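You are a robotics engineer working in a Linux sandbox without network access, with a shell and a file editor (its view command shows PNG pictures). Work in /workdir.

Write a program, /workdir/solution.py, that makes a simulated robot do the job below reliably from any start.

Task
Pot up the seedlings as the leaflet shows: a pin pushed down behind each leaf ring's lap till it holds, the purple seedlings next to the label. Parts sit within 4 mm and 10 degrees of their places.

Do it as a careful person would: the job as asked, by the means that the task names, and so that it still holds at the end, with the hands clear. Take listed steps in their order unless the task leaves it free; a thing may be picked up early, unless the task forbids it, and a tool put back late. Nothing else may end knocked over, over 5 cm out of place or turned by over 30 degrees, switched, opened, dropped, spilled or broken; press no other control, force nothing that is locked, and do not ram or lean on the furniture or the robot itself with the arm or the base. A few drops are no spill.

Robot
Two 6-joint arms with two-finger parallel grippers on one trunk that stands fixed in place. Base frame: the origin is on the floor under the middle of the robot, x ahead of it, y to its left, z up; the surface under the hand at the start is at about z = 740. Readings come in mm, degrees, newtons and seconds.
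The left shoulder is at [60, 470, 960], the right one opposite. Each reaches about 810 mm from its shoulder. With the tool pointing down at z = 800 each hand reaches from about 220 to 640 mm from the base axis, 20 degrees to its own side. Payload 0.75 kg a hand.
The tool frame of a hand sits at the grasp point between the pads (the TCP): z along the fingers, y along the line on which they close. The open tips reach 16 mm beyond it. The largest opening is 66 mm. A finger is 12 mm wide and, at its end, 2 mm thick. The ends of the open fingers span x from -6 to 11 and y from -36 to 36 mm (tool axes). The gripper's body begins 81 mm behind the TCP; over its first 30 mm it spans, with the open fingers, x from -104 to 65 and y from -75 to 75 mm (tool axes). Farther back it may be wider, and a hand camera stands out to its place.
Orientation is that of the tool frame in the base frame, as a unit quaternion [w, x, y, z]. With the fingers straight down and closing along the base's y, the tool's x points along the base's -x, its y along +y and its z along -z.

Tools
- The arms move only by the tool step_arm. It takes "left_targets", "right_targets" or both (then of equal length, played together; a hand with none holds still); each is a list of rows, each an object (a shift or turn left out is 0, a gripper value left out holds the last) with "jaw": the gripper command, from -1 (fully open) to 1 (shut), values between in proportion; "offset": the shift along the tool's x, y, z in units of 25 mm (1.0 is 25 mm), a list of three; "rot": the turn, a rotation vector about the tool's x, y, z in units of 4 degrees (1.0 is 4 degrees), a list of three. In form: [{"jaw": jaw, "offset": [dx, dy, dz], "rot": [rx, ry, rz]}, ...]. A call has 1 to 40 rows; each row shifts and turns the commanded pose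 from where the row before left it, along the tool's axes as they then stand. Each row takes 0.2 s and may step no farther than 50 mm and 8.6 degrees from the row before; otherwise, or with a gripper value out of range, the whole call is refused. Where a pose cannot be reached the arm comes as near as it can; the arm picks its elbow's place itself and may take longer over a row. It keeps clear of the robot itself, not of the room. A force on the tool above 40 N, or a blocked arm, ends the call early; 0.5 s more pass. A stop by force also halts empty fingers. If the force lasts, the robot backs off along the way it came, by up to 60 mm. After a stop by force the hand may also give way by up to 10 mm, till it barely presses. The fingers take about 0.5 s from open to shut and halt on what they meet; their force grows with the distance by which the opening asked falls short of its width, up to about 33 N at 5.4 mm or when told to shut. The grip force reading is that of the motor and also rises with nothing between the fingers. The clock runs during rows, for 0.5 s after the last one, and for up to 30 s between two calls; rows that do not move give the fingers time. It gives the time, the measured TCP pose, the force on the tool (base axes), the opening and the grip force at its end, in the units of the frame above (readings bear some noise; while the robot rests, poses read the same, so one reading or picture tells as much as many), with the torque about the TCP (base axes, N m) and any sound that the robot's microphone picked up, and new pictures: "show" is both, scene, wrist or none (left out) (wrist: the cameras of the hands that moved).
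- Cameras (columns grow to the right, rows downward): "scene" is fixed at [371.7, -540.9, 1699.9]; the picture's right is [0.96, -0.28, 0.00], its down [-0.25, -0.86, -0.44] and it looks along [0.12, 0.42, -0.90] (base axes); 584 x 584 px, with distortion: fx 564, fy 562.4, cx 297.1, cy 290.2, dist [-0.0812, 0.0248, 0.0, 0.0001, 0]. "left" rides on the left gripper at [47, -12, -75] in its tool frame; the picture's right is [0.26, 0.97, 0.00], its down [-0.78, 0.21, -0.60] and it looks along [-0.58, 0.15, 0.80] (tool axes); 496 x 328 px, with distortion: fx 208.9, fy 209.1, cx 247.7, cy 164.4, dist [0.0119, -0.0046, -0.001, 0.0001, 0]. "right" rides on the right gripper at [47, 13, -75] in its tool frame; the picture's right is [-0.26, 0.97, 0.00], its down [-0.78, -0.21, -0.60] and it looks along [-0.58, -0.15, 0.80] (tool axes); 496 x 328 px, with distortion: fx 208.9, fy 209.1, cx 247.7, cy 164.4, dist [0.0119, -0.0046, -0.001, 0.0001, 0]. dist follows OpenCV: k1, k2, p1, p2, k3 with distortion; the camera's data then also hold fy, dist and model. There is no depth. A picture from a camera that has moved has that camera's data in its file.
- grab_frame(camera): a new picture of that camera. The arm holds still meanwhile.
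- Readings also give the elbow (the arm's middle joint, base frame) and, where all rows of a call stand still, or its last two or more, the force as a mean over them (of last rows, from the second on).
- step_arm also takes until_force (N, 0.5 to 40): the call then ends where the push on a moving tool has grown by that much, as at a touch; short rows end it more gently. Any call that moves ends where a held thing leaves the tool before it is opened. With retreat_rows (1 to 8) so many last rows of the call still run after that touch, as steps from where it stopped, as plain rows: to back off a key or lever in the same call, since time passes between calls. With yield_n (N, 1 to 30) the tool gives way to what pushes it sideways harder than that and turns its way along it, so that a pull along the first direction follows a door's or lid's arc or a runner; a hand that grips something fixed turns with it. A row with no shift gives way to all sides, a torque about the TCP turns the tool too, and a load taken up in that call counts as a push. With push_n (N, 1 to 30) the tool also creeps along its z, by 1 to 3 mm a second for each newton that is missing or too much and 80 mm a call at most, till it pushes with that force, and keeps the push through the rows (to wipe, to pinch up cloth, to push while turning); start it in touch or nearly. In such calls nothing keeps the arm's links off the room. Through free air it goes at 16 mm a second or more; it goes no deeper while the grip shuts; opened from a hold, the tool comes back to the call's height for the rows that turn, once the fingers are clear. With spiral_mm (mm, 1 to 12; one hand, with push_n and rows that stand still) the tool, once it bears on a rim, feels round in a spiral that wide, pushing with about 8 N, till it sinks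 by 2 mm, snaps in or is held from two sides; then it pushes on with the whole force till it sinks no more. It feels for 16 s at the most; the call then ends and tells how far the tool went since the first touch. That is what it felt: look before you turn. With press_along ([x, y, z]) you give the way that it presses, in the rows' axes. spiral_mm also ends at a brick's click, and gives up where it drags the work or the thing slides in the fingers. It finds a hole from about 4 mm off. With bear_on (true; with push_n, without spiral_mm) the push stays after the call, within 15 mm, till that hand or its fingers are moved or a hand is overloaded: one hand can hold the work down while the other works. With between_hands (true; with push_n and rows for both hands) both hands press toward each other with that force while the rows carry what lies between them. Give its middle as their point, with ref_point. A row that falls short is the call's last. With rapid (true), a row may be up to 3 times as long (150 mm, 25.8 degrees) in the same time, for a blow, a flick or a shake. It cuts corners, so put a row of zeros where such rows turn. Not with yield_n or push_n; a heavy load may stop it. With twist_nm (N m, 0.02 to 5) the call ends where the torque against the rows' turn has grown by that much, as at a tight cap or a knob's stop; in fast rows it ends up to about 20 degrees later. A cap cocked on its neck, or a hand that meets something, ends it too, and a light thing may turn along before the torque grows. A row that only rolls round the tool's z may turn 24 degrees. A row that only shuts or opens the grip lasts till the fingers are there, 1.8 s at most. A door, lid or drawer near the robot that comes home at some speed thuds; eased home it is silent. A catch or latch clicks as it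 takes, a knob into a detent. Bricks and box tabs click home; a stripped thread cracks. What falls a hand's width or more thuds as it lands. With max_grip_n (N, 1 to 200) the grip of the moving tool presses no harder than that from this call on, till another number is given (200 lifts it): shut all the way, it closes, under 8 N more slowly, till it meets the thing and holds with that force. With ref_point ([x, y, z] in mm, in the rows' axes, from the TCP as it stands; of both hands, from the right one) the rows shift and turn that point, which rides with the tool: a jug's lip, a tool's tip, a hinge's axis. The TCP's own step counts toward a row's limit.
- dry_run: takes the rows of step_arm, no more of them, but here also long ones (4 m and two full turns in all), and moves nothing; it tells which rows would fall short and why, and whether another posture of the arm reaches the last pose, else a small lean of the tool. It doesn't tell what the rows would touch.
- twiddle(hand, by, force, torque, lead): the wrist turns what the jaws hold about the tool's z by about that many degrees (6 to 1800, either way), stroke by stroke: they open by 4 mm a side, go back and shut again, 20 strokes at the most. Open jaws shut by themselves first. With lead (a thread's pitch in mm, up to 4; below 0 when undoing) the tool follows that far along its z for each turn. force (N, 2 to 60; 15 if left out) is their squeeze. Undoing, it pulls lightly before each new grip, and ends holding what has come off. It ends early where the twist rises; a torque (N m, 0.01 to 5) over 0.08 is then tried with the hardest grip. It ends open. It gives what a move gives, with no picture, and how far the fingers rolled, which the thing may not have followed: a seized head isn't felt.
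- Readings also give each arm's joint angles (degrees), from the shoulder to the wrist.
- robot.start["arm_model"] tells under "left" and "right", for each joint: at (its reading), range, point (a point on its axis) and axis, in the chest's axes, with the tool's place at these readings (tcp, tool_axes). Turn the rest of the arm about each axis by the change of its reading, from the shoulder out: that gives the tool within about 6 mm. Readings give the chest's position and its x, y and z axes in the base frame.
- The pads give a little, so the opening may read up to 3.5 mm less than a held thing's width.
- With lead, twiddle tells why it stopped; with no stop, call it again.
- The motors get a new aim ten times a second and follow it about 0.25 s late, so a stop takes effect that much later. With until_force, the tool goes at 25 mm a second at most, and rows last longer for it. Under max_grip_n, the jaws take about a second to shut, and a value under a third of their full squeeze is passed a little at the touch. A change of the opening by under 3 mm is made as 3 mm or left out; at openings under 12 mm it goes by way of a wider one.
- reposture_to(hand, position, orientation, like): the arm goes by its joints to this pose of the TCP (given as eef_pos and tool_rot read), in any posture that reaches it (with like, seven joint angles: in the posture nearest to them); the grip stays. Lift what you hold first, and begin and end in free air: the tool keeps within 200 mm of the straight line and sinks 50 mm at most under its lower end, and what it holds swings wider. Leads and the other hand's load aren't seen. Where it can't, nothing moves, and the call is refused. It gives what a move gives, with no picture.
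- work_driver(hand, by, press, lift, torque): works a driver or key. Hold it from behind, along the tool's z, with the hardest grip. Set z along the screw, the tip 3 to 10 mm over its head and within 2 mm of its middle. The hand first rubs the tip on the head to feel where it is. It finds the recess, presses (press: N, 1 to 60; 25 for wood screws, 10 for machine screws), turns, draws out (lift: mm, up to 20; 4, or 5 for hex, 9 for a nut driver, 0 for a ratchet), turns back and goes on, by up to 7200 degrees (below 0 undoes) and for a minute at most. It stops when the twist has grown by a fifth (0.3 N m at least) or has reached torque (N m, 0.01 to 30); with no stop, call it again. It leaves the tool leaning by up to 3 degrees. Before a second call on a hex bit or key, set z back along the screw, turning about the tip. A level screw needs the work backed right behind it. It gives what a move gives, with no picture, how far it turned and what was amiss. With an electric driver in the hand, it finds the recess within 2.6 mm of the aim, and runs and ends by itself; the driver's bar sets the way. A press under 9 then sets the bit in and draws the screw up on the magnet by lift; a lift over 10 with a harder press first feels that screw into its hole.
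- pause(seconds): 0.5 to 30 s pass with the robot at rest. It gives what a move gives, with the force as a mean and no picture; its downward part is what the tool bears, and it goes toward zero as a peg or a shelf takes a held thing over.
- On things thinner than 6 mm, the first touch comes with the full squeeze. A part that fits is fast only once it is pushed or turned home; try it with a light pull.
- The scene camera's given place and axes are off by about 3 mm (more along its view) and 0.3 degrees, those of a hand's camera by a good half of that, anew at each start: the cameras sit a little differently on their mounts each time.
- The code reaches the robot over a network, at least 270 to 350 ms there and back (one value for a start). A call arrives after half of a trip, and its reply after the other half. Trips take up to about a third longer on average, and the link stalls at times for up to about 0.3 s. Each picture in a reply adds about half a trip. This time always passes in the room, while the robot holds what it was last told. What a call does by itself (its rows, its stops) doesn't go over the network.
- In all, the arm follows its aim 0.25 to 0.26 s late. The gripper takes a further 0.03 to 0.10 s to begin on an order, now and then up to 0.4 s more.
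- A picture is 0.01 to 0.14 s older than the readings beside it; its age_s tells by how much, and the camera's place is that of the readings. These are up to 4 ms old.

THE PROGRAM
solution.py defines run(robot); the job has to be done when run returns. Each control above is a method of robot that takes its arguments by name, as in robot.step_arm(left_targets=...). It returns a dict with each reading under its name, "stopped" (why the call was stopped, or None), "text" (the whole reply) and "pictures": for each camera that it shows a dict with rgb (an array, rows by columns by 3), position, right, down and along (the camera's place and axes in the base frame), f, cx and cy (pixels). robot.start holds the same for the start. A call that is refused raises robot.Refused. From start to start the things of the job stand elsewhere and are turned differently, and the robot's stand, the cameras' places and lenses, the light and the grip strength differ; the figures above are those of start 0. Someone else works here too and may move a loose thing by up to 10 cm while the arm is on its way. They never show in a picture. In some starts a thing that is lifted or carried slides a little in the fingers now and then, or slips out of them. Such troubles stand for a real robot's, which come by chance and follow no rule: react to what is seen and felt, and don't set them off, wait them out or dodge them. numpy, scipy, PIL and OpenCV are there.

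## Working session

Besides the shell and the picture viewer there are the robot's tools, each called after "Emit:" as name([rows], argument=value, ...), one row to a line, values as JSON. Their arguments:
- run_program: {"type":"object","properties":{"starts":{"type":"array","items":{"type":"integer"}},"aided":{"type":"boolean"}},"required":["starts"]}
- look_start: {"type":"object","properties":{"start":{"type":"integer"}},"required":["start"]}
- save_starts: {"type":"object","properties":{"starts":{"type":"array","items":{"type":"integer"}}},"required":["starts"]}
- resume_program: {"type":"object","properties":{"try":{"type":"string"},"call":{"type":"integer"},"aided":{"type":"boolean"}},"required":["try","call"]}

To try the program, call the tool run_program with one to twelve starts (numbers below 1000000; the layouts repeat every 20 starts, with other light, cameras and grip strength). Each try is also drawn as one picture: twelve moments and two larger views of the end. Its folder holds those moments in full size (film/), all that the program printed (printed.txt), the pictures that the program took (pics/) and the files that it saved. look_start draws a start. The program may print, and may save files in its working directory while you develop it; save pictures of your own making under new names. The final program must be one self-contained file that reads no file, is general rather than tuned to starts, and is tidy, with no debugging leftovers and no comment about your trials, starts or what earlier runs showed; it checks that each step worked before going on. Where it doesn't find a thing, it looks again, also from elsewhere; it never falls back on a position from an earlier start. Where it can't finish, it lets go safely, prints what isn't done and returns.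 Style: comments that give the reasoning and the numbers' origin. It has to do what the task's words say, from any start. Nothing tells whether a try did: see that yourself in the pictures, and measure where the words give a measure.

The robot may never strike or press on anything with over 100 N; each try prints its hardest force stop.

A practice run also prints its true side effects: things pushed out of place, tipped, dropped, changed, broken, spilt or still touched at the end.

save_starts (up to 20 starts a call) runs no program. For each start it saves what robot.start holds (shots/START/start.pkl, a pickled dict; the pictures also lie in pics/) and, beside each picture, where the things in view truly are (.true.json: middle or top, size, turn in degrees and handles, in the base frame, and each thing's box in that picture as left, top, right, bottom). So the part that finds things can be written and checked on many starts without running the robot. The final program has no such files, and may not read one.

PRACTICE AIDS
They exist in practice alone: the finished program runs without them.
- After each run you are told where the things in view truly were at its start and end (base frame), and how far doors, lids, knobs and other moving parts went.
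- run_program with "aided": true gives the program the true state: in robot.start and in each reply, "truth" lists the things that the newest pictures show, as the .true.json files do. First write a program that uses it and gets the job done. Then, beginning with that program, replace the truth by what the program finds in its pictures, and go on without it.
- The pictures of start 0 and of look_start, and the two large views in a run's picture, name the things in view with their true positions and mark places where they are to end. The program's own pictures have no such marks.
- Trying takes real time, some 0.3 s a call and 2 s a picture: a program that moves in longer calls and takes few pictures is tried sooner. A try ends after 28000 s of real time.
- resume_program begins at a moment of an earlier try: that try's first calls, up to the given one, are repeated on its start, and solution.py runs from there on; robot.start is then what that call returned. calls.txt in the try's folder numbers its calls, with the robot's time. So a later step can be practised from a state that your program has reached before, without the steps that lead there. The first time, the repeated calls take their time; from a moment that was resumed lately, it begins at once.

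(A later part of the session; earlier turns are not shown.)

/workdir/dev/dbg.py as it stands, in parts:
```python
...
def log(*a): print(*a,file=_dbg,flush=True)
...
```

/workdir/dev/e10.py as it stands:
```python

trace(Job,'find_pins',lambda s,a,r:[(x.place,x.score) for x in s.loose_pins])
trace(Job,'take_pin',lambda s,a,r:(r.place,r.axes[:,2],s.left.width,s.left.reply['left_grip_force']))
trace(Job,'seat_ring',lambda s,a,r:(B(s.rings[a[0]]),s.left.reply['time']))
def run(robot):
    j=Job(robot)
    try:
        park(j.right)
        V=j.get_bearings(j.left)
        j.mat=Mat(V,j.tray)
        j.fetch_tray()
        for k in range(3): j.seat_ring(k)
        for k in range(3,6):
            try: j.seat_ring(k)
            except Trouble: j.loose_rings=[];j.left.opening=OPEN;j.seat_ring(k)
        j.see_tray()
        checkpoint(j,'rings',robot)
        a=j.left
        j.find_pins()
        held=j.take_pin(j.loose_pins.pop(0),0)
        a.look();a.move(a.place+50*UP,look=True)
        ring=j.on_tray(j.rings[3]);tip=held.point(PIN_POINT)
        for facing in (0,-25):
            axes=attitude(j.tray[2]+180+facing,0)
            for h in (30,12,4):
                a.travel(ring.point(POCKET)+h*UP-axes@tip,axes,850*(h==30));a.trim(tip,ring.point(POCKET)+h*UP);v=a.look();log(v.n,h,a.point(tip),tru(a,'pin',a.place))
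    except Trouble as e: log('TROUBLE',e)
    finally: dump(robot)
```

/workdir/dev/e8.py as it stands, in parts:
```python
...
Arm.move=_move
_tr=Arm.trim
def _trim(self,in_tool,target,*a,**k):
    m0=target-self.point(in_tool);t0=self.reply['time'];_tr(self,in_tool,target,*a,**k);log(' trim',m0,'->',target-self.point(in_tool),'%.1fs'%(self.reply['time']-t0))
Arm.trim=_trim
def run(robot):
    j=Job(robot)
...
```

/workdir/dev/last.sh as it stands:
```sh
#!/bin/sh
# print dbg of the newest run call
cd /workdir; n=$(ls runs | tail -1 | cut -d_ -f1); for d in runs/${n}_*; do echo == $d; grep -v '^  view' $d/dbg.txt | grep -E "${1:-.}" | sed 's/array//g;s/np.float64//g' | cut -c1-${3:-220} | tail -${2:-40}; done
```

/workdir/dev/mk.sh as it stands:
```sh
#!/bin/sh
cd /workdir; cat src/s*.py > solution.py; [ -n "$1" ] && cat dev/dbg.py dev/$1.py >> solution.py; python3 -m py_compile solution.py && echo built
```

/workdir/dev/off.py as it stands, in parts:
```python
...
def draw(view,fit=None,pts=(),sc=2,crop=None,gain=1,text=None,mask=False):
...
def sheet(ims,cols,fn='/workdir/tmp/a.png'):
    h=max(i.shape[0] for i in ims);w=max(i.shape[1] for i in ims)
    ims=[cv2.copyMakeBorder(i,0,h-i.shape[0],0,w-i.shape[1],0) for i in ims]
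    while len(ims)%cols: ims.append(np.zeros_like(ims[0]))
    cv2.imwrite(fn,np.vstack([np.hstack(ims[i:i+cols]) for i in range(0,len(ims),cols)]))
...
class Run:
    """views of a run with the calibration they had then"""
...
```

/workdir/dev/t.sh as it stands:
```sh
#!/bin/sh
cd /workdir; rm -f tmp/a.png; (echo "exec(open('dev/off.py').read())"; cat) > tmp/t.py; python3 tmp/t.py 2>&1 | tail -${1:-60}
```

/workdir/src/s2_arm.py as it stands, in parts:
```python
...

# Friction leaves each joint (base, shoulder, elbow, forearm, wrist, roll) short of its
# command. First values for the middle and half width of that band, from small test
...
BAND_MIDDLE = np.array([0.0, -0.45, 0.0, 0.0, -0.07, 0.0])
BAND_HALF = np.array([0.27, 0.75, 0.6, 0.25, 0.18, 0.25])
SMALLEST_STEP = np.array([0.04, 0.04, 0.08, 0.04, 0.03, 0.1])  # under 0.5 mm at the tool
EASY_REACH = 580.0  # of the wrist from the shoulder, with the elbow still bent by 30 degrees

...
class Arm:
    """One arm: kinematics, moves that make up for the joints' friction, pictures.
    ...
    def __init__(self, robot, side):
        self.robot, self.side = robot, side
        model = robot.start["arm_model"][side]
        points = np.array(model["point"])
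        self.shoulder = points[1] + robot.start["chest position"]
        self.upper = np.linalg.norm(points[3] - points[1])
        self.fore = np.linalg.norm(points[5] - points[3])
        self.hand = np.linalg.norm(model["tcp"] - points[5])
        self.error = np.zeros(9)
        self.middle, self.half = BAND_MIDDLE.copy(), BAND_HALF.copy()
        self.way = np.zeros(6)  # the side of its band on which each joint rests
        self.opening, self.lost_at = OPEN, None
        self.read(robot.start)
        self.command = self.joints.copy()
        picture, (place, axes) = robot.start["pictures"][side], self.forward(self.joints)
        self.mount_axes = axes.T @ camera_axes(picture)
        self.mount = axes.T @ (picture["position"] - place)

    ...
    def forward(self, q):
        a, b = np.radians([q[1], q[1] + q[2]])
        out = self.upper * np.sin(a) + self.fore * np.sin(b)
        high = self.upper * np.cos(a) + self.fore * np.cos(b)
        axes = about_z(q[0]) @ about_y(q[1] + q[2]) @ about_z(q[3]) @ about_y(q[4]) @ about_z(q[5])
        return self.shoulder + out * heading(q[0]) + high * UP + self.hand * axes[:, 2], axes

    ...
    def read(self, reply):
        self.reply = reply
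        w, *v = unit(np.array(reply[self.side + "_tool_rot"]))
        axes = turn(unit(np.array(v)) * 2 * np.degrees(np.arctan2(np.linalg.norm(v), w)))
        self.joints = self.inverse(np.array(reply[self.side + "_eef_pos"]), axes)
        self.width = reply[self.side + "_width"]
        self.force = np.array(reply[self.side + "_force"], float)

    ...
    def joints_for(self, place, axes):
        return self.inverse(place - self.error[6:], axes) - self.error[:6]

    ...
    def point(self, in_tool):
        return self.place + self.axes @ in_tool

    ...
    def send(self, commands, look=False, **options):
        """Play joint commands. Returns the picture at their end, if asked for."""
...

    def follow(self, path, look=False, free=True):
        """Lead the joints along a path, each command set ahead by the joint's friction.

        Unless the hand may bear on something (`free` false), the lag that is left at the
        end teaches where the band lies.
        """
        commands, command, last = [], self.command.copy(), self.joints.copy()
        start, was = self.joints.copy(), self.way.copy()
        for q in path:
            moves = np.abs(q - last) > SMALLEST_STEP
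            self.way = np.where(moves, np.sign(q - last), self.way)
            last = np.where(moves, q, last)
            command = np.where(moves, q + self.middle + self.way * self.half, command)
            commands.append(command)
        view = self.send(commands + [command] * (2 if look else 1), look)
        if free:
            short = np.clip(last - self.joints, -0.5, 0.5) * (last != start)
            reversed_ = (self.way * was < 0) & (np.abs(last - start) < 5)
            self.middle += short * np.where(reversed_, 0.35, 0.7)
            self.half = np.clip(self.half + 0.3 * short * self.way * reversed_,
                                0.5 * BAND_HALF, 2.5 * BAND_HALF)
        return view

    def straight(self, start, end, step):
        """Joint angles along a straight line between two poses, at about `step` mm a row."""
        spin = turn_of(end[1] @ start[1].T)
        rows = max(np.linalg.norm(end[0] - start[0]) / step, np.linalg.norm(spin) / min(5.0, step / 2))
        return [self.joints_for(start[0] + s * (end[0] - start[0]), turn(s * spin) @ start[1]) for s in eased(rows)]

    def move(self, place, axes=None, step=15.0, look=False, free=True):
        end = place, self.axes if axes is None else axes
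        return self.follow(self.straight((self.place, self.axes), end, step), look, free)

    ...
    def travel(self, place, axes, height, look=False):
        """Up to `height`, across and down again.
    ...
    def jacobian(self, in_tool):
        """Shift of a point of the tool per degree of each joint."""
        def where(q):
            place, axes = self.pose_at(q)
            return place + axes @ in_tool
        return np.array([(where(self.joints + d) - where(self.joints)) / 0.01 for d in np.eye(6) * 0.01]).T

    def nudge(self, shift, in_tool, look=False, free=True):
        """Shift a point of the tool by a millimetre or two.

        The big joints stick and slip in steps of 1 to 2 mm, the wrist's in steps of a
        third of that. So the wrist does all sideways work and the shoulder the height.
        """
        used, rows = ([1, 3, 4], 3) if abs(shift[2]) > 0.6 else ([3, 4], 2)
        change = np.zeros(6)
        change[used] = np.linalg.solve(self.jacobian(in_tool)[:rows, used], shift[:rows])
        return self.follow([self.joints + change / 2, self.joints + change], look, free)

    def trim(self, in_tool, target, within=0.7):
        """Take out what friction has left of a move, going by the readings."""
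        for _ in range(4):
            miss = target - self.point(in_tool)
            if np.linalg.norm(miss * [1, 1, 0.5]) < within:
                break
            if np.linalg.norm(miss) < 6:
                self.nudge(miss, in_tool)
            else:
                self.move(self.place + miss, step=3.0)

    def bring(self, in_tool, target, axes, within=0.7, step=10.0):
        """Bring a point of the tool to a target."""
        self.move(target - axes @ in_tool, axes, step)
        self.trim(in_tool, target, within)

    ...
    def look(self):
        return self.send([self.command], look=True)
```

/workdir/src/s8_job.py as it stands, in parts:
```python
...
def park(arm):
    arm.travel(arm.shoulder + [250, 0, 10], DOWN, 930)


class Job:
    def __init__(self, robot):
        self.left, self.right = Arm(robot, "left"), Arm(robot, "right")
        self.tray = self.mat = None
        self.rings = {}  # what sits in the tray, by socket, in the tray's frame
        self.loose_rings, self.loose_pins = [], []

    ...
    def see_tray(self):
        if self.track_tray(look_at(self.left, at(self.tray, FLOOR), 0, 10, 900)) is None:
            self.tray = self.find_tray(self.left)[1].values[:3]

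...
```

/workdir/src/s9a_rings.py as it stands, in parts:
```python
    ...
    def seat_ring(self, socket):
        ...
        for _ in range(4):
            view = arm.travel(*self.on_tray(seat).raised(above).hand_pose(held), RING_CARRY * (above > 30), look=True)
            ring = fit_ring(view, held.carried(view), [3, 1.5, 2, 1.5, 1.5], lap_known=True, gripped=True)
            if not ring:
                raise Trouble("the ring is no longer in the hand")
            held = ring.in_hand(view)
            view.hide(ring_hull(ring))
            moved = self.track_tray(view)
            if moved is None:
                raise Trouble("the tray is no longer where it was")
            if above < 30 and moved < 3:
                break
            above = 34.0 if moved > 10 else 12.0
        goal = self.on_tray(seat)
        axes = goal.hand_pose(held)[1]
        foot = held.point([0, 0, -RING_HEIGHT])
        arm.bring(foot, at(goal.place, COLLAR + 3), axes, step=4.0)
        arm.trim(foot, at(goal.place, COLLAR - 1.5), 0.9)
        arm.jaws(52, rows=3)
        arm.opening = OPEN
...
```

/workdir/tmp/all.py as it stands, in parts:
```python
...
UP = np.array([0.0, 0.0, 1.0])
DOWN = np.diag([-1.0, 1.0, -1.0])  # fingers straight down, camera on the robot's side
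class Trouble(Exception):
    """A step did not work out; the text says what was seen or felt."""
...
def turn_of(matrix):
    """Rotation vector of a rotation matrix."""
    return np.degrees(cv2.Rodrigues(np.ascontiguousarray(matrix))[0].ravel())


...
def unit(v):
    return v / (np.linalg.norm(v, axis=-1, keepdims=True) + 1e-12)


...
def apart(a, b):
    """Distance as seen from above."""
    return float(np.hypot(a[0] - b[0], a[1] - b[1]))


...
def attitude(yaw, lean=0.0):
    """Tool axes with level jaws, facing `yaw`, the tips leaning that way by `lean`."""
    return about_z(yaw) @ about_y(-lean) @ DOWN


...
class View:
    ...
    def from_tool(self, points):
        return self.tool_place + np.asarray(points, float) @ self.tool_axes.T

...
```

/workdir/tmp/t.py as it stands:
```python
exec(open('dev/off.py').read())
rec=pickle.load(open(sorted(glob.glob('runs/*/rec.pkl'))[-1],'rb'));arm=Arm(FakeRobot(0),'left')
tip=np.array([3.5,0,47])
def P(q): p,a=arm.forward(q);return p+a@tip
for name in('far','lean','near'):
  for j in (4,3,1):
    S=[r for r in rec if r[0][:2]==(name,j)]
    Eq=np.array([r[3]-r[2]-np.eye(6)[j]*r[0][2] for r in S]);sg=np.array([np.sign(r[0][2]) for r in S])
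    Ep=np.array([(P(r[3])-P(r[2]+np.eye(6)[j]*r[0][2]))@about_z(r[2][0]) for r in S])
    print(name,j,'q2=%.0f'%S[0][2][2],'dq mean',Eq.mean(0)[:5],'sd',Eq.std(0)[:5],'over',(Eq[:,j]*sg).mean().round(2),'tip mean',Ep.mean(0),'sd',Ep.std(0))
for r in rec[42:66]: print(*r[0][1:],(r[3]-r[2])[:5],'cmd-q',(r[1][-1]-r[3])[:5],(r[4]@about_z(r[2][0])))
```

View /workdir/start0/pics/000_scene.png

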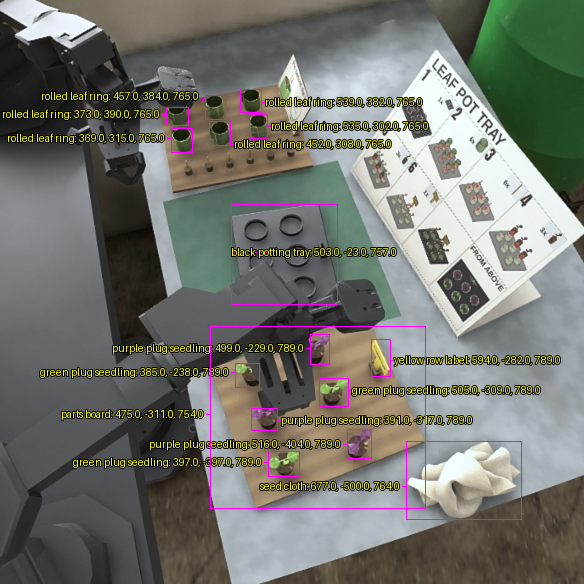

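```bash
cd /workdir && ls runs && cat runs/022*/dbg.txt | cut -c1-250 && cat dev/e7.py dev/e6.py
```

```text
003_start0
004_start10
005_start10
006_start10
007_start0
008_start10
009_start0
010_start10
010_start12
010_start15
010_start3
011_start7
011_start8
012_start7
012_start8
013_start0
013_start7
014_start0
014_start7
015_start0
015_start7
016_start0
016_start7
017_start0
017_start7
018_start0
019_start0
019_start12
020_start0
021_start0
022_start0
022_start12
first (440, 130, 850.0) -100 mid [ 0.06 -0.2  -0.13  0.56  0.   -0.14] half [0.27 0.75 0.46 0.08 0.02 0.35]
first (440, 130, 850.0) -40 mid [-0.03 -0.3  -0.11  0.56 -0.16 -0.3 ] half [0.24 0.74 0.38 0.06 0.09 0.3 ]
first (440, 130, 850.0) 20 mid [ 0.05 -0.33 -0.04  0.54 -0.16 -0.26] half [0.14 0.78 0.37 0.23 0.06 0.03]
first (380, 420, 850.0) 0 mid [-0.04 -0.02 -0.39  1.57  0.07 -1.06] half [0.28 0.54 0.42 0.15 0.11 0.19]
first (300, 300, 950.0) -30 mid [-0.16  0.39 -0.41  0.56  0.1  -0.31] half [0.17 0.35 0.45 0.17 0.06 0.  ]
time: 80.5
left_eef_pos: [345.4, 301.4, 973.7]
left_tool_rot: [-0.01, 0.006, 1.0, 0.003]
left_force: [-6.9, 3.6, -2.2]
left_torque: [-0.04, -0.01, -0.05]
left_width: 66.0
left_grip_force: 0.1
left_joint angles: [30.4, -2.1, 0.0, 109.3, 0.3, 73.9, 29.6]
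left_elbow: [102.1, 444.9, 1261.7]
right_eef_pos: [309.1, -470.0, 973.5]
right_tool_rot: [0.007, -0.001, 1.0, 0.001]
right_force: [6.6, 1.4, 2.3]
r
[ 0.03 -0.23 -1.    0.29  0.06 -0.74]
reposture (440, 130, 850.0) -100 mid [-0.04 -1.23 -0.56 -0.   -0.   -0.19] half [0.23 0.92 0.18 0.09 0.21 0.32]
reposture (440, 130, 850.0) -40 mid [-0.07 -1.18 -0.64  0.05  0.01 -0.29] half [0.16 0.86 0.33 0.08 0.14 0.21]
reposture (440, 130, 850.0) 20 mid [-0.01 -1.07 -0.76 -0.02  0.05 -0.22] half [0.18 0.81 0.46 0.16 0.08 0.21]
reposture (380, 420, 850.0) 0 mid [-0.04 -0.73 -0.34 -0.05 -0.08 -0.08] half [0.2  0.48 0.45 0.22 0.12 0.19]
reposture (300, 300, 950.0) -30 mid [-0.1  -0.66 -0.4  -0.05 -0.08 -0.05] half [0.18 0.44 0.52 0.1  0.03 0.19]
 STOP left stopped in row 1 (left hand): the force on the tool changed by as much as was asked; the c [350.9 298.  976.7] 66.0 0.0
the left arm stopped: stopped in row 1 (left hand): the force on the tool changed by as much as was asked; the commanded pose now lies on the row's line, as far along as the tool got
time: 159.8
left_eef_pos: [350.9, 298.0, 976.7]
left_tool_rot: [-0.005, 0.0, 1.0, 0.003]
left_force: [-1.4, -0.8, -2.9]
left_torque: [0.04, -0.07, 0.03]
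left_width: 66.0
left_grip_force: 0.0
left_joint angles: [30.6, -1.3, 0.0, 107.7, 0.0, 74.3, 30.5]
left_elbow: [104.9, 443.0, 1261.2]
right_eef_pos
stop (440, 130, 850.0) -100 mid [-0.38 -0.89  1.33 -0.47 -0.67  0.18] half [0.18 0.81 0.32 0.24 0.12 0.16]
stop (440, 130, 850.0) -40 mid [-0.49 -0.62  0.94 -0.27 -0.54  0.16] half [0.2  0.85 0.17 0.24 0.18 0.17]
stop (440, 130, 850.0) 20 mid [-0.41 -0.83  1.25 -0.3  -0.66  0.05] half [0.16 0.8  0.33 0.16 0.08 0.28]
stop (380, 420, 850.0) 0 mid [-0.13 -0.05  0.31  0.8   0.12 -0.28] half [0.24 0.48 0.36 0.15 0.09 0.04]
stop (300, 300, 950.0) -30 mid [-0.17 -0.1   0.38 -0.14  0.35  0.28] half [ 0.26  0.45  0.54  0.15 -0.01  0.25]
first (440, 130, 850.0) -100 mid [-0.05 -0.36 -0.01  0.05 -0.11 -0.08] half [0.24 0.79 0.39 0.26 0.08 0.23]
first (440, 130, 850.0) -40 mid [-0.1  -0.41  0.1   0.17 -0.26 -0.08] half [0.3  0.82 0.34 0.14 0.1  0.35]
first (440, 130, 850.0) 20 mid [-0.02 -0.39 -0.02  0.02 -0.01  0.14] half [0.23 0.82 0.39 0.27 0.12 0.19]
first (380, 420, 850.0) 0 mid [ 0.01 -0.07 -0.2   0.98  0.09 -0.58] half [0.41 0.6  0.28 0.06 0.32 0.32]
first (300, 300, 950.0) -30 mid [ 0.1   0.25 -0.31  0.12  0.16  0.03] half [0.29 0.38 0.51 0.2  0.06 0.19]
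time: 79.3
left_eef_pos: [344.6, 300.5, 973.2]
left_tool_rot: [-0.011, 0.006, 1.0, 0.004]
left_force: [-6.4, 3.8, -2.5]
left_torque: [-0.08, -0.01, -0.05]
left_width: 65.9
left_grip_force: 0.1
left_joint angles: [30.6, -1.9, 0.0, 109.2, 0.3, 74.1, 29.8]
left_elbow: [102.0, 445.2, 1262.0]
right_eef_pos: [309.2, -468.2, 972.0]
right_tool_rot: [0.008, -0.001, 1.0, 0.005]
right_force: [7.4, 1.4, 1.2]

[ 0.25 -0.31 -1.    0.25 -0.01 -0.51]
reposture (440, 130, 850.0) -100 mid [-0.06 -1.08 -0.71  0.04  0.01 -0.06] half [0.3  0.79 0.41 0.09 0.13 0.35]
reposture (440, 130, 850.0) -40 mid [ 0.02 -1.04 -0.78 -0.01  0.06  0.07] half [0.24 0.77 0.46 0.22 0.03 0.28]
reposture (440, 130, 850.0) 20 mid [-0.01 -1.13 -0.5   0.11 -0.23 -0.  ] half [0.28 0.78 0.46 0.17 0.06 0.26]
reposture (380, 420, 850.0) 0 mid [-0.03 -0.54 -0.43 -0.01 -0.25  0.11] half [0.36 0.56 0.38 0.04 0.13 0.29]
reposture (300, 300, 950.0) -30 mid [ 0.03 -0.4  -0.5  -0.03 -0.27  0.06] half [0.37 0.49 0.44 0.06 0.1  0.27]
 STOP left stopped in row 1 (left hand): the force on the tool changed by as much as was asked; the c [351.5 299.8 970.4] 65.9 0.1
the left arm stopped: stopped in row 1 (left hand): the force on the tool changed by as much as was asked; the commanded pose now lies on the row's line, as far along as the tool got
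time: 158.1
left_eef_pos: [351.5, 299.8, 970.4]
left_tool_rot: [-0.014, 0.0, 1.0, 0.007]
left_force: [-0.8, -0.9, -3.5]
left_torque: [-0.05, -0.07, -0.08]
left_width: 65.9
left_grip_force: 0.1
left_joint angles: [30.2, -0.4, 0.0, 107.9, 0.2, 74.3, 30.1]
left_elbow: [109.9, 441.1, 1260.0]
right_eef_p
stop (440, 130, 850.0) -100 mid [-0.39 -0.57  1.47 -0.63 -0.81  0.36] half [0.23 0.95 0.12 0.22 0.3  0.34]
stop (440, 130, 850.0) -40 mid [-0.39 -0.48  1.42 -0.57 -0.83  0.36] half [ 0.23  0.71  0.44  0.23 -0.01  0.27]
stop (440, 130, 850.0) 20 mid [-0.42 -0.44  1.38 -0.53 -0.8   0.28] half [0.25 0.83 0.29 0.21 0.11 0.22]
stop (380, 420, 850.0) 0 mid [-0.14  0.42  0.46  0.92 -0.11 -0.13] half [0.38 0.52 0.39 0.2  0.11 0.21]
stop (300, 300, 950.0) -30 mid [-0.19  0.45  0.41 -0.28  0.17  0.55] half [0.32 0.48 0.42 0.16 0.15 0.25]
trace(Job,'get_bearings',lambda s,a,r:(a[0].error,a[0].mount,s.tray))
trace(Job,'drag_tray',lambda s,a,r:(a[0],s.left.reply['time']))
trace(Job,'see_tray',lambda s,a,r:s.tray)
trace(Job,'track_tray',lambda s,a,r:(r,s.tray))
trace(Arm,'jaws',lambda s,a,r:(a,s.width,s.place,s.reply[s.side+'_grip_force']))
def run(robot):
    j=Job(robot)
    try:
        park(j.right)
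        V=j.get_bearings(j.left)
        j.mat=Mat(V,j.tray);log(j.mat.room_map.max(),j.work_place());cv2.imwrite('mat.png',j.mat.room_map)
        j.fetch_tray()
    except Trouble as e: log('TROUBLE',e)
    finally: dump(robot)
import pickle
def run(robot):
    L=Arm(robot,'left');R=Arm(robot,'right');log=[]
    def shot(a,p,A,tag):
        if a.slack(p,A)<0: print('skip',tag,p);return
        if np.linalg.norm(p-a.place)>120 or np.linalg.norm(turn_of(A@a.axes.T))>60:
            h=max(p[2],a.place[2],900);a.follow(a.path([(at(a.place,h),a.axes),(at(p,h),A)],30))
        a.move(p,A,look=True);say(a,tag)
        log.append(dict(side=a.side,tag=tag,cmd=a.command.copy(),way=a.way.copy(),reply=a.reply))
    R.move(np.array([330,-400,980.]),DOWN)
    tray=things(robot.start,'tray')[0];c=np.array(tray['centre'])
    rng=np.random.default_rng(1)
    for a,s in((L,1),(R,-1)):
        n=0
        for k in range(400):
            yaw=-s*40+rng.uniform(-70,70);lean=rng.uniform(-8,28);z=rng.choice([805,830,870,910])
            aim=at(c+rng.uniform(-40,40,3),752);A=attitude(yaw,lean)
            p=at(aim-heading(yaw)*(z-752)*np.tan(np.radians(lean+10))*rng.uniform(0.3,1),z)
            if a.slack(p,A)<1 or p[0]>c[0]+30 or abs(p[1]-c[1])>130 and z<860: continue
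            shot(a,p,A,'tray');n+=1
            if n>=(16 if s>0 else 7):break
        b=c+[-50,s*330,0]
        for d,z,yaw,lean in(((-60,0),950,0,0),((-30,-s*60),900,0,0),((0,0),870,40,10),((40,0),870,-40,0),((-40,0),870,90,0)):
            shot(a,at(b+[*d,0],z),attitude(yaw,lean),'board')
        if s>0:
            for d,z,yaw,lean in(((-40,-110),830,0,0),((30,-110),820,-20,10),((0,-20),820,0,0)):
                shot(a,at(b+[*d,0],z),attitude(yaw,lean),'board')
        a.move(at(a.place,950));a.move(np.array([330,s*400,980.]),DOWN)
    pickle.dump(dict(start=robot.start,log=log),open('log.pkl','wb'))
```

```bash
cd /workdir && python3 - <<'E'
import re
s=open('src/s2_arm.py').read()
s=s[:s.index('# Friction leaves each joint')]+'''# Friction holds each joint (base, shoulder, elbow, forearm, wrist, roll) anywhere in a band
# about its command, and the arm's weight shifts that band. These are the leads of the command
# that keep a joint going backward and forward, as small test steps show them with the hand
# 500 mm out. They are refined from the readings while the arm works.
LEADS = np.array([[-0.27, -1.90, -1.00, -0.15, -0.17, -0.35], [0.23, -0.29, -0.20, 0.15, 0.07, 0.15]])
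SMALLEST_STEP = np.array([0.04, 0.04, 0.08, 0.04, 0.03, 0.1])  # under 0.5 mm at the tool
'''+s[s.index('EASY_REACH = 580'):]
s=s.replace('''        self.middle, self.half = BAND_MIDDLE.copy(), BAND_HALF.copy()
        self.way = np.zeros(6)  # the side of its band on which each joint rests
''','''        self.leads = LEADS.copy()
''')
s=s.replace('''                    self.way = np.zeros(6)
''','')
a=s.index('    def follow(');b=s.index('    def straight(')
s=s[:a]+'''    def lead(self, q, way):
        """How far the command must lie ahead of joints that go one way (-1, 1) or are to rest (0)."""
        place, axes = self.forward(q)
        load = apart(place - 0.7 * self.hand * axes[:, 2], self.shoulder) / 500  # on the shoulder
        return (self.leads.mean(0) + way * (self.leads[1] - self.leads[0]) / 2) * [1, load, 1, 1, 1, 1]

    def follow(self, path, look=False, free=True):
        """Lead the joints along a path, and leave them in the middle of their bands, where they don't creep.

        Unless the hand may bear on something (`free` false), the lag that is left at the
        end teaches where the bands lie.
        """
        commands, last, way = [], self.joints.copy(), np.zeros(6)
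        for q in path:
            moves = np.abs(q - last) > SMALLEST_STEP
            way, last = np.where(moves, np.sign(q - last), way), np.where(moves, q, last)
            commands.append(last + self.lead(last, way))
        view = self.send(commands + commands[-1:] * 2 + [last + self.lead(last, 0)], look)
        if free:
            used = np.array([way < 0, way > 0])
            self.leads = np.clip(self.leads + 0.3 * used * np.clip(last - self.joints, -0.3, 0.3), LEADS - 0.6, LEADS + 0.6)
        return view

    def reposture(self, place, axes):
        """Go to a pose in free air by the robot's own planner, after which the command is known exactly."""
        q = self.joints_for(place, axes)
        q = q + self.lead(q, 0)
        place, axes = self.forward(q)
        half_turn = np.radians(turn_of(axes)) / 2
        angle = np.linalg.norm(half_turn)
        self.read(self.robot.reposture_to(
            hand=self.side, position=place.tolist(), orientation=[np.cos(angle), *(np.sin(angle) * unit(half_turn))]))
        self.command = q

'''+s[b:]
a=s.index('    def nudge(');b=s.index('    def bring(')
s=s[:a]+'''    def nudge(self, shift, in_tool, look=False, free=True):
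        """Shift a point of the tool by a millimetre or two.

        The big joints stick and slip in steps of 1 to 2 mm, the wrist's in steps of a
        third of that. So the wrist does all sideways work and the shoulder the height.
        """
        used, rows = ([1, 3, 4], 3) if shift[2] else ([3, 4], 2)
        change = np.zeros(6)
        change[used] = np.linalg.solve(self.jacobian(in_tool)[:rows, used], shift[:rows])
        return self.follow([self.joints + change], look, free)

    def trim(self, in_tool, target, within=0.7, height=2.0):
        """Take out what friction has left of a move, going by the readings."""
        for _ in range(7):
            miss = target - self.point(in_tool)
            miss[2] *= abs(miss[2]) > height
            if np.linalg.norm(miss) < within:
                break
            if np.linalg.norm(miss) < 6:
                self.nudge(miss, in_tool)
            else:
                self.move(self.place + miss, step=3.0)

'''+s[b:]
open('src/s2_arm.py','w').write(s)
s=open('src/s8_job.py').read()
s=s.replace('''    arm.travel(arm.shoulder + [250, 0, 10], DOWN, 930)
''','''    arm.travel(arm.shoulder + [250, 0, 10], DOWN, 930)
''')
open('src/s8_job.py','w').write(s)
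E
cat > dev/e11.py <<'E'
def run(robot):
    a=Arm(robot,'left');r=Arm(robot,'right')
    for x in a,r:
        t=x.reply['time'];x.reposture(x.shoulder+[250,0,10],DOWN);log(x.reply['time']-t,x.command-x.joints)
    log(robot.dry_run(left_targets=[{'offset':[0,0,0.1]}]))
    rng=np.random.default_rng(0);tip=np.array([3.5,0,48.])
    for place,facing in (((440,130,850.),-20),((400,90,850.),0),((380,420,850.),0),((380,420,850.),120)):
        R=[]
        for k in range(8):
            goal=np.array(place)+rng.uniform(-25,25,3)*[1,1,0]-[0,0,48];A=attitude(facing,0)
            a.travel(goal+20*UP-A@tip,A,890);a.move(goal-A@tip,A,5.);row=[goal-a.point(tip)]
            for _ in range(3):
                m=goal-a.point(tip);m[2]=0;a.nudge(m,tip);row.append(goal-a.point(tip))
            p=a.point(tip);a.look();row.append(p-a.point(tip))
            # straight down 8 mm
            g2=a.point(tip)-8*UP;a.move(a.place-8*UP,step=3.);row.append(g2-a.point(tip))
            R.append(row)
        R=np.array(R);log(place,facing,'t',a.reply['time']);log('mean',R.mean(0).ravel());log('rms ',np.sqrt((R**2).mean(0)).ravel());log(a.leads-LEADS)
E
dev/mk.sh e11
```

```text
built
```

Emit:
run_program(starts=[0], aided=true)

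```text
start 0: the program ran to its end; ended at 461 s after 227 calls; force stops 0; side effects: none; picture: runs/023_start0/film.png
truly, at the start (base frame, mm): black potting tray middle [503.0, -23.0, 757.0], turned -97.0 degrees; rolled leaf ring middle [373.0, 390.0, 765.0], turned -78.0 degrees; green plug seedling middle [385.0, -238.0, 789.0], turned -86.0 degrees; rolled leaf ring middle [369.0, 315.0, 765.0], turned -133.0 degrees; green plug seedling middle [505.0, -309.0, 789.0], turned -86.0 degrees; rolled leaf ring middle [457.0, 384.0, 765.0], turned -33.0 degrees; green plug seedling middle [397.0, -397.0, 789.0], turned -86.0 degrees; rolled leaf ring middle [452.0, 308.0, 765.0], turned -88.0 degrees; purple plug seedling middle [499.0, -229.0, 789.0], turned -86.0 degrees; rolled leaf ring middle [539.0, 382.0, 765.0], turned -113.0 degrees; purple plug seedling middle [391.0, -317.0, 789.0], turned -86.0 degrees; rolled leaf ring middle [535.0, 302.0, 765.0], turned -58.0 degrees; purple plug seedling middle [516.0, -404.0, 789.0], turned 121.0 degrees; yellow row label middle [594.0, -282.0, 789.0], turned -86.0 degrees; parts board middle [475.0, -311.0, 754.0], turned -86.0 degrees; seed cloth middle [677.0, -500.0, 764.0], its own corners [[578.0, -481.0, 754.0], [652.0, -509.0, 741.0], [769.0, -518.0, 741.0], [669.0, -460.0, 778.0]], 14% lying open
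truly, at the end (base frame, mm): black potting tray middle [503.0, -23.0, 757.0], turned -97.0 degrees; rolled leaf ring middle [373.0, 390.0, 765.0], turned -78.0 degrees; green plug seedling middle [385.0, -238.0, 789.0], turned -86.0 degrees; rolled leaf ring middle [369.0, 315.0, 765.0], turned -133.0 degrees; green plug seedling middle [505.0, -309.0, 789.0], turned -86.0 degrees; rolled leaf ring middle [457.0, 384.0, 765.0], turned -33.0 degrees; green plug seedling middle [397.0, -397.0, 789.0], turned -86.0 degrees; rolled leaf ring middle [452.0, 308.0, 765.0], turned -88.0 degrees; purple plug seedling middle [499.0, -229.0, 789.0], turned -86.0 degrees; rolled leaf ring middle [539.0, 382.0, 765.0], turned -113.0 degrees; purple plug seedling middle [391.0, -317.0, 789.0], turned -86.0 degrees; rolled leaf ring middle [535.0, 302.0, 765.0], turned -58.0 degrees; purple plug seedling middle [516.0, -404.0, 789.0], turned 121.0 degrees; yellow row label middle [594.0, -282.0, 789.0], turned -86.0 degrees; parts board middle [489.0, 314.0, 786.0], turned -93.0 degrees; parts board middle [475.0, -311.0, 754.0], turned -86.0 degrees
```

```bash
cd /workdir && dev/last.sh . 40 600
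```

```text
== runs/023_start0
2.8 [ 0.16 -0.84 -0.02  0.12 -0.11 -0.07]
4.7 [-0.2  -1.03  0.09 -0.12 -0.14 -0.24]
{'stopped': None, 'text': 'every row is in reach', 'every row is in reach': '', 'truth': [{'name': 'black potting tray', 'centre': [503.0, -23.0, 757.0], 'size': [230.0, 180.0, 34.0], 'yaw': -97.0, 'tilt': 0, 'foot_top_z': [740.0, 774.0]}, {'name': 'rolled leaf ring', 'centre': [373.0, 390.0, 765.0], 'size': [38.0, 43.0, 34.0], 'yaw': -78.0, 'tilt': 0, 'foot_top_z': [748.0, 782.0]}, {'name': 'green plug seedling', 'centre': [385.0, -238.0, 789.0], 'size': [33.0, 46.0, 81.0], 'yaw': -86.0, 'tilt': 0, 'foot_top_z': [748.0, 829.0]}, {'name': 'rolled leaf ring', 'centre': [369.0, 315.0, 765.0], 's
(440, 130, 850.0) -20 t 120.7
mean [ 0.3   0.18  0.67 -0.11  0.06  0.56 -0.19  0.09  0.31 -0.3   0.28  0.35 -0.07 -0.02  0.   -0.06  0.11 -0.99]
rms  [0.83 0.94 1.54 0.8  0.72 1.45 0.47 0.44 1.49 0.69 0.6  1.46 0.18 0.06 0.   0.43 0.65 1.78]
[[ 0.16  0.    0.   -0.01 -0.43  0.07]
 [ 0.02 -0.12  0.32 -0.04  0.02  0.06]]
(400, 90, 850.0) 0 t 232.2
mean [-0.2   0.53 -0.4  -0.01  0.31 -0.59 -0.04 -0.26 -0.86 -0.43  0.38 -1.36 -0.    0.01  0.    0.09  0.22  0.26]
rms  [0.86 1.42 0.87 0.56 0.74 1.13 0.28 0.52 1.33 0.65 0.85 1.85 0.   0.04 0.   0.57 0.36 0.58]
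[[ 0.2   0.    0.    0.15 -0.29  0.07]
 [ 0.01 -0.18  0.38 -0.09 -0.2  -0.07]]
(380, 420, 850.0) 0 t 345.6
mean [ 0.47 -0.12 -0.37 -0.2  -0.29 -0.51 -0.01 -0.13 -0.57 -0.08  0.25 -0.77  0.02  0.01 -0.   -1.07  0.15 -0.59]
rms  [1.16 0.68 0.74 0.58 0.55 0.92 0.81 0.49 1.04 0.51 0.71 1.28 0.07 0.04 0.   1.5  0.37 0.66]
[[ 0.22  0.    0.   -0.06 -0.43  0.09]
 [ 0.03 -0.01  0.5  -0.06 -0.37 -0.2 ]]
(380, 420, 850.0) 120 t 461.1
mean [ 0.4  -0.15  0.01 -0.07 -0.33 -0.14 -0.18  0.41 -0.29 -0.11 -0.08 -0.31  0.    0.    0.   -1.05  0.07 -0.32]
rms  [0.81 0.51 0.49 0.72 0.73 0.56 0.55 0.48 0.78 0.58 0.55 0.7  0.   0.   0.   1.42 0.38 0.38]
[[ 0.03  0.    0.   -0.02 -0.42  0.06]
 [-0.05 -0.02  0.51  0.03 -0.37 -0.27]]
```

```bash
cd /workdir && python3 - <<'E'
s=open('src/s2_arm.py').read()
old=s[s.index("            used = np.array([way < 0"):s.index("        return view\n\n    def reposture")]
new='''            # The far edge of a band moves along, by half as much.
            self.leads += (0.2 + 0.07 * np.outer([-1, 1], way)) * np.abs(way) * np.clip(last - self.joints, -0.3, 0.3)
            usual = LEADS[1] - LEADS[0]
            width = np.clip(self.leads[1] - self.leads[0], 0.6 * usual, 2 * usual)
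            self.leads = self.leads.mean(0) + np.outer([-0.5, 0.5], width)
'''
s=s.replace(old,new)
open('src/s2_arm.py','w').write(s)
s=open('src/s8_job.py').read()
s=s.replace('''        self.left, self.right = Arm(robot, "left"), Arm(robot, "right")
''','''        self.left, self.right = Arm(robot, "left"), Arm(robot, "right")
''')
open('src/s8_job.py','w').write(s)
s=open('src/s9a_rings.py').read()
s=s.replace('''            if moved is None:
                raise Trouble("the tray is no longer where it was")
            if above < 30''','''            if moved is None:
                self.see_tray()
                moved = np.inf
            if above < 30''')
open('src/s9a_rings.py','w').write(s)
s=open('dev/e10.py').read()
s=s.replace("        park(j.right)\n","        for x in j.right,j.left: x.reposture(x.shoulder+[250,0,10],DOWN)\n")
s=s.replace("def run(robot):","""_tr=Arm.trim
def _trim(self,in_tool,target,*a,**k):
    m0=target-self.point(in_tool);t0=self.reply['time'];_tr(self,in_tool,target,*a,**k);log(' trim',m0,'->',target-self.point(in_tool),'%.1fs'%(self.reply['time']-t0))
Arm.trim=_trim
def run(robot):""")
open('dev/e10.py','w').write(s)
E
dev/mk.sh e10
```

```text
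built
```

Emit:
run_program(starts=[0], aided=true)

```text
start 0: the program ran to its end; ended at 454 s after 173 calls; force stops 0; side effects: pot pin is still touched; picture: runs/024_start0/film.png
truly, at the start (base frame, mm): black potting tray middle [503.0, -23.0, 757.0], turned -97.0 degrees; rolled leaf ring middle [373.0, 390.0, 765.0], turned -78.0 degrees; green plug seedling middle [385.0, -238.0, 789.0], turned -86.0 degrees; rolled leaf ring middle [369.0, 315.0, 765.0], turned -133.0 degrees; green plug seedling middle [505.0, -309.0, 789.0], turned -86.0 degrees; rolled leaf ring middle [457.0, 384.0, 765.0], turned -33.0 degrees; green plug seedling middle [397.0, -397.0, 789.0], turned -86.0 degrees; rolled leaf ring middle [452.0, 308.0, 765.0], turned -88.0 degrees; purple plug seedling middle [499.0, -229.0, 789.0], turned -86.0 degrees; rolled leaf ring middle [539.0, 382.0, 765.0], turned -113.0 degrees; purple plug seedling middle [391.0, -317.0, 789.0], turned -86.0 degrees; rolled leaf ring middle [535.0, 302.0, 765.0], turned -58.0 degrees; purple plug seedling middle [516.0, -404.0, 789.0], turned 121.0 degrees; yellow row label middle [594.0, -282.0, 789.0], turned -86.0 degrees; parts board middle [475.0, -311.0, 754.0], turned -86.0 degrees; seed cloth middle [677.0, -500.0, 764.0], its own corners [[578.0, -481.0, 754.0], [652.0, -509.0, 741.0], [769.0, -518.0, 741.0], [669.0, -460.0, 778.0]], 14% lying open
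truly, at the end (base frame, mm): black potting tray middle [430.0, 78.0, 757.0], turned -179.0 degrees; rolled leaf ring middle [429.0, 125.0, 771.0], turned 177.0 degrees; green plug seedling middle [385.0, -238.0, 789.0], turned -86.0 degrees; rolled leaf ring middle [499.0, 128.0, 775.0], turned -179.0 degrees; green plug seedling middle [505.0, -309.0, 789.0], turned -86.0 degrees; rolled leaf ring middle [501.0, 56.0, 771.0], turned -174.0 degrees; green plug seedling middle [397.0, -397.0, 789.0], turned -86.0 degrees; rolled leaf ring middle [361.0, 53.0, 771.0], turned 177.0 degrees; purple plug seedling middle [499.0, -229.0, 789.0], turned -86.0 degrees; rolled leaf ring middle [430.0, 54.0, 771.0], turned -178.0 degrees; purple plug seedling middle [391.0, -317.0, 789.0], turned -86.0 degrees; rolled leaf ring middle [359.0, 125.0, 771.0], turned -179.0 degrees; purple plug seedling middle [516.0, -404.0, 789.0], turned 121.0 degrees; yellow row label middle [594.0, -282.0, 789.0], turned -86.0 degrees; palm rib pin middle [367.0, 236.0, 768.0], turned 177.0 degrees; palm rib pin middle [355.0, 145.0, 813.0], turned -153.0 degrees
```

```bash
cd /workdir && dev/last.sh . 60 260
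```

```text
== runs/024_start0
 trim [ 0.88 -0.15 -0.2 ] -> [ 0.88 -0.15 -0.2 ] 0.0s
 trim [ 1.   -0.89  0.26] -> [-0.03  0.1   0.94] 8.4s
 trim [-0.03  0.1  -3.56] -> [ 0.17 -0.34 -1.4 ] 1.6s
seat_ring ((([ 71. ,  25.2, 788.8]), -3.5, 0.7), 139.7)
 trim [-2.12  0.94  1.11] -> [ 0.78 -0.66  0.9 ] 1.9s
 STOP left stopped in row 4 (left hand): the held thing left the tool; the commanded pose is now the  [542.69 377.71 783.46] 35.0 0.3
 trim [-2.57 -0.81 -6.66] -> [-0.93 -0.11 -1.15] 12.2s
 trim [-0.93 -0.11 -5.65] -> [-0.12 -0.65 -1.31] 6.7s
seat_ring ((([  1.7,  25.8, 789.2]), 1.2, 0.2), 190.2)
 trim [-2.17  0.92 -2.3 ] -> [-0.07  0.72 -1.14] 3.5s
 STOP left stopped in row 5 (left hand): the held thing left the tool; the commanded pose is now the  [457.51 384.02 785.52] 32.6 3.4
 trim [-1.43  1.49 -0.8 ] -> [-2.43  3.27 -1.73] 12.9s
 trim [-2.43  3.27 -6.23] -> [-1.13  0.46 -0.89] 12.5s
seat_ring ((([-70.1,  25.6, 788.2]), 5.0, 1.1), 254.3)
 trim [ 0.37 -0.31  0.59] -> [ 0.37 -0.31  0.59] 0.0s
 STOP left stopped in row 5 (left hand): the held thing left the tool; the commanded pose is now the  [536.84 301.9  783.17] 36.1 1.4
 trim [-0.55 -2.95  1.21] -> [-1.    0.49 -0.21] 11.8s
 trim [-1.    0.49 -4.71] -> [ 0.41 -0.51  0.04] 3.5s
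seat_ring ((([ 70.9, -46.4, 789. ]), 0.6, 0.8), 310.0)
 trim [-1.02  1.28 -0.73] -> [ 0.48  0.89 -0.57] 1.7s
 STOP left stopped in row 5 (left hand): the held thing left the tool; the commanded pose is now the  [375.65 388.19 785.1 ] 35.0 1.4
 trim [-0.18 -0.56 -0.36] -> [-0.18 -0.56 -0.36] 0.0s
 trim [-0.18 -0.56 -4.86] -> [ 0.29 -0.62  1.62] 5.2s
seat_ring ((([  0.9, -44.7, 788.6]), -4.0, 0.7), 347.2)
 trim [-0.66  0.92 -0.56] -> [-0.66  0.92 -0.56] 0.0s
 STOP left stopped in row 5 (left hand): the held thing left the tool; the commanded pose is now the  [372.68 308.66 784.77] 38.7 0.0
 trim [-0.96  1.92 -2.08] -> [-0.    0.02  1.81] 6.8s
 trim [-0.    0.02 -2.69] -> [-0.26  0.44 -0.37] 1.7s
seat_ring ((([-66.8, -49. , 792.9]), 2.0, 2.9), 383.5)
CHECKPOINT rings t=387.4
find_pins [(([409., 230., 788.]), (19.681489944458008)), (([453., 227., 788.]), (18.999483108520508)), (([495., 225., 788.]), (11.765715599060059))]
 trim [-1.03  0.55  0.04] -> [ 0.42 -0.06 -0.01] 1.7s
take_pin (([3.2, 0.3, 8. ]), ([ 0., -0., -1.]), 1.1, 33.2)
 trim [-0.28 -1.94  1.52] -> [-0.28  0.47  1.55] 1.7s
44 30 [355.72 141.76 817.55] ([356.0, 144.0, 838.0], -127.0, 2)
 trim [ 0.63 -0.59 -0.08] -> [0.03 0.2  0.16] 8.4s
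45 12 [355.41 142.13 800.94] ([356.0, 144.0, 821.0], -127.0, 2)
 trim [ 1.13 -0.95  0.62] -> [0.04 0.57 0.48] 11.7s
46 4 [355.4  141.66 792.62] ([356.0, 144.0, 813.0], -127.0, 2)
 trim [-0.7  -0.15 -0.65] -> [ 0.3   0.13 -0.56] 1.6s
47 30 [355.14 142.1  819.66] ([355.0, 145.0, 840.0], -153.0, 2)
 trim [ 0.61 -0.25  0.45] -> [ 0.61 -0.25  0.45] 0.0s
48 12 [355.21 142.07 800.73] ([355.0, 145.0, 821.0], -153.0, 2)
 trim [ 0.71 -0.59  0.55] -> [0.16 0.13 0.58] 1.7s
49 4 [355.28 142.11 792.52] ([355.0, 145.0, 813.0], -153.0, 2)
```

```bash
cd /workdir && ls runs/024_start0 runs/024_start0/pics | head -20; sed -n 60,66p runs/024_start0/calls.txt | cut -c1-420; grep -c . runs/024_start0/calls.txt; grep -o 'the held thing left[^"]*' runs/024_start0/calls.txt | head -2
dev/t.sh <<'E'
R=Run('024_start0')
ims=[]
for n in (42,43,44,46,47,49):
    v=R[n];print(n,v.log['tag']);ims.append(draw(v,sc=3,crop=(130,60,330,240),text=n))
sheet(ims,3)
E
```

```text
runs/024_start0:
calls.txt
dbg.txt
film
film.png
log.pkl
pics
printed.txt
rings.state
solution.py

runs/024_start0/pics:
000_left.json
000_left.png
000_right.json
000_right.png
000_scene.json
000_scene.png
003_left.json
003_left.png
60 186.1 s step_arm
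61 187.7 s step_arm
62 190.2 s step_arm
63 198.3 s step_arm
64 200.5 s step_arm
65 202.8 s step_arm
66 204.5 s step_arm
173
42 _run_code/_run_module_as_main
43 _run_code/_run_module_as_main
44 _run_code/_run_module_as_main
46 _run_code/_run_module_as_main
47 _run_code/_run_module_as_main
49 _run_code/_run_module_as_main
```

View /workdir/tmp/a.png

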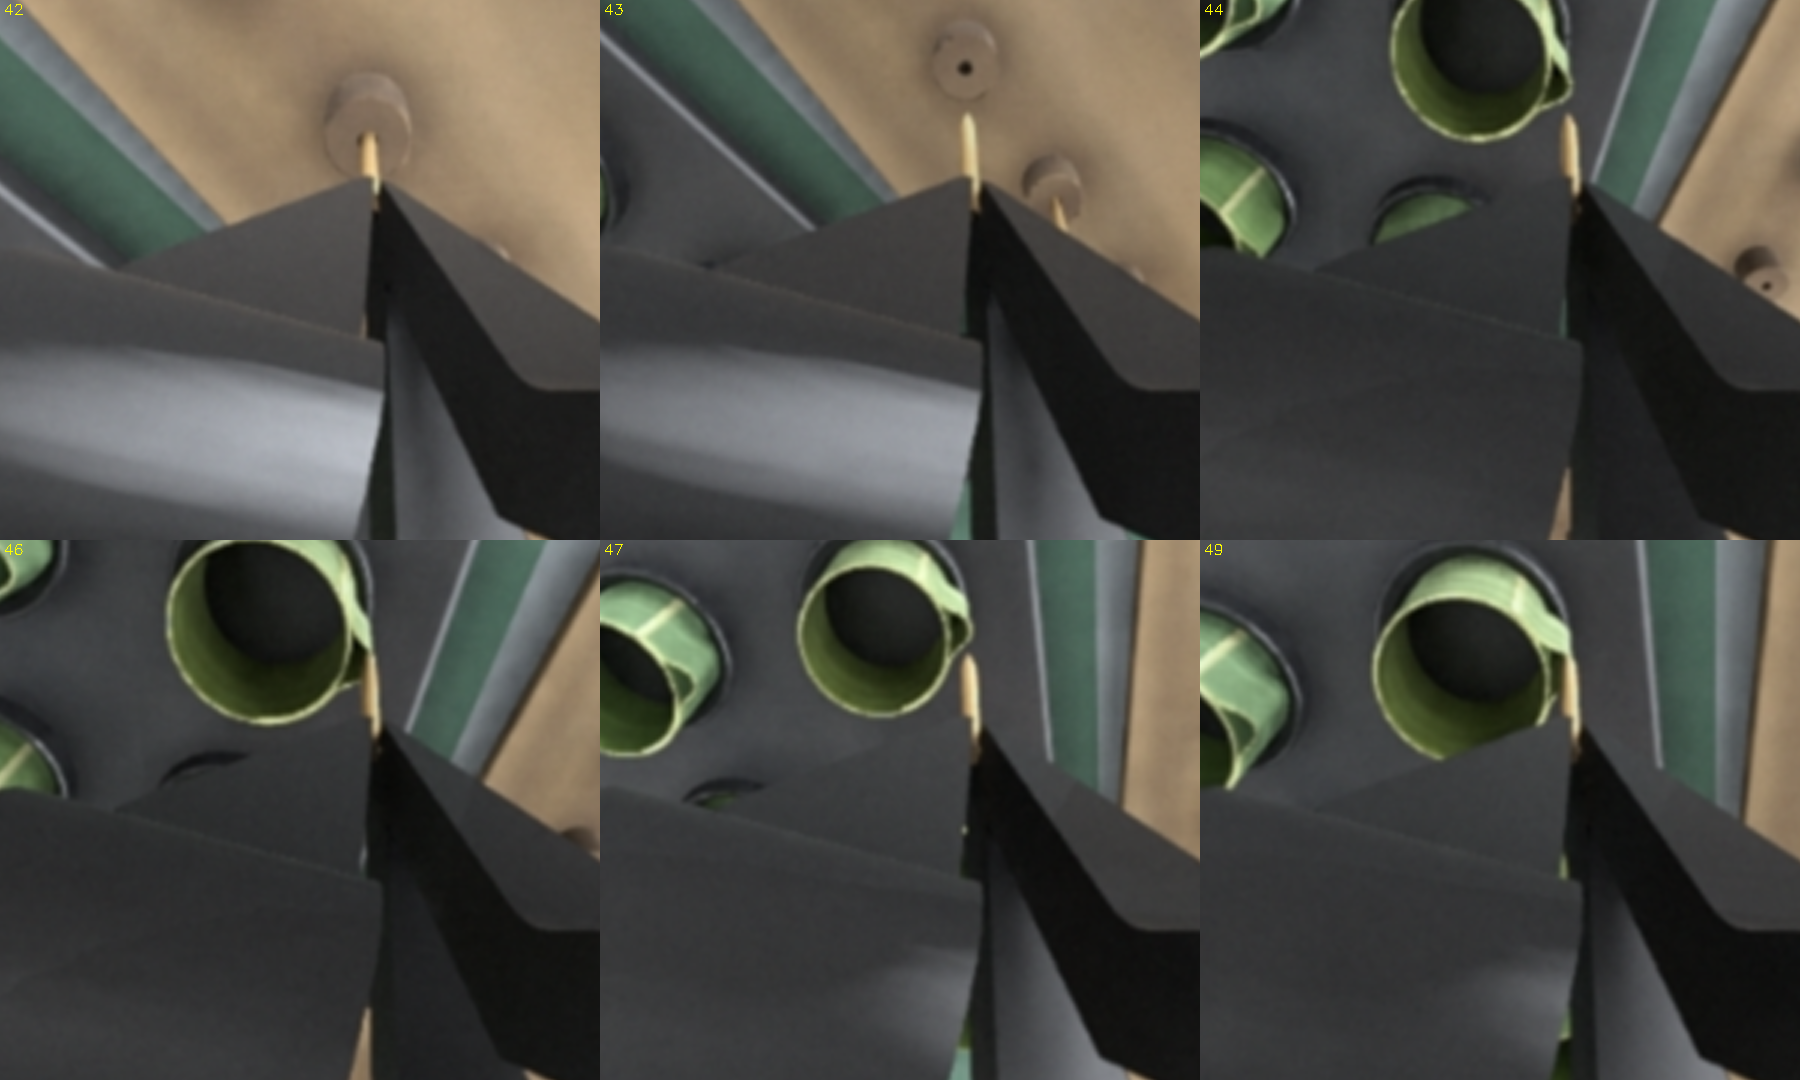

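```bash
cd /workdir && dev/t.sh <<'E'
R=Run('024_start0')
ims=[]
for n in (43,44,45,47,48,49):
    v=R[n];P=[v.from_tool([3.2,s*1.5,z]) for s in(-1,1) for z in (24,32,40,44,48)]
    ims.append(draw(v,pts=[np.array(P)],sc=10,crop=(228,82,274,132),text=n))
sheet(ims,3)
print(v.arm.mount,v.width)
E
```

```text
[ 46.24 -13.5  -73.44] 1.3
```

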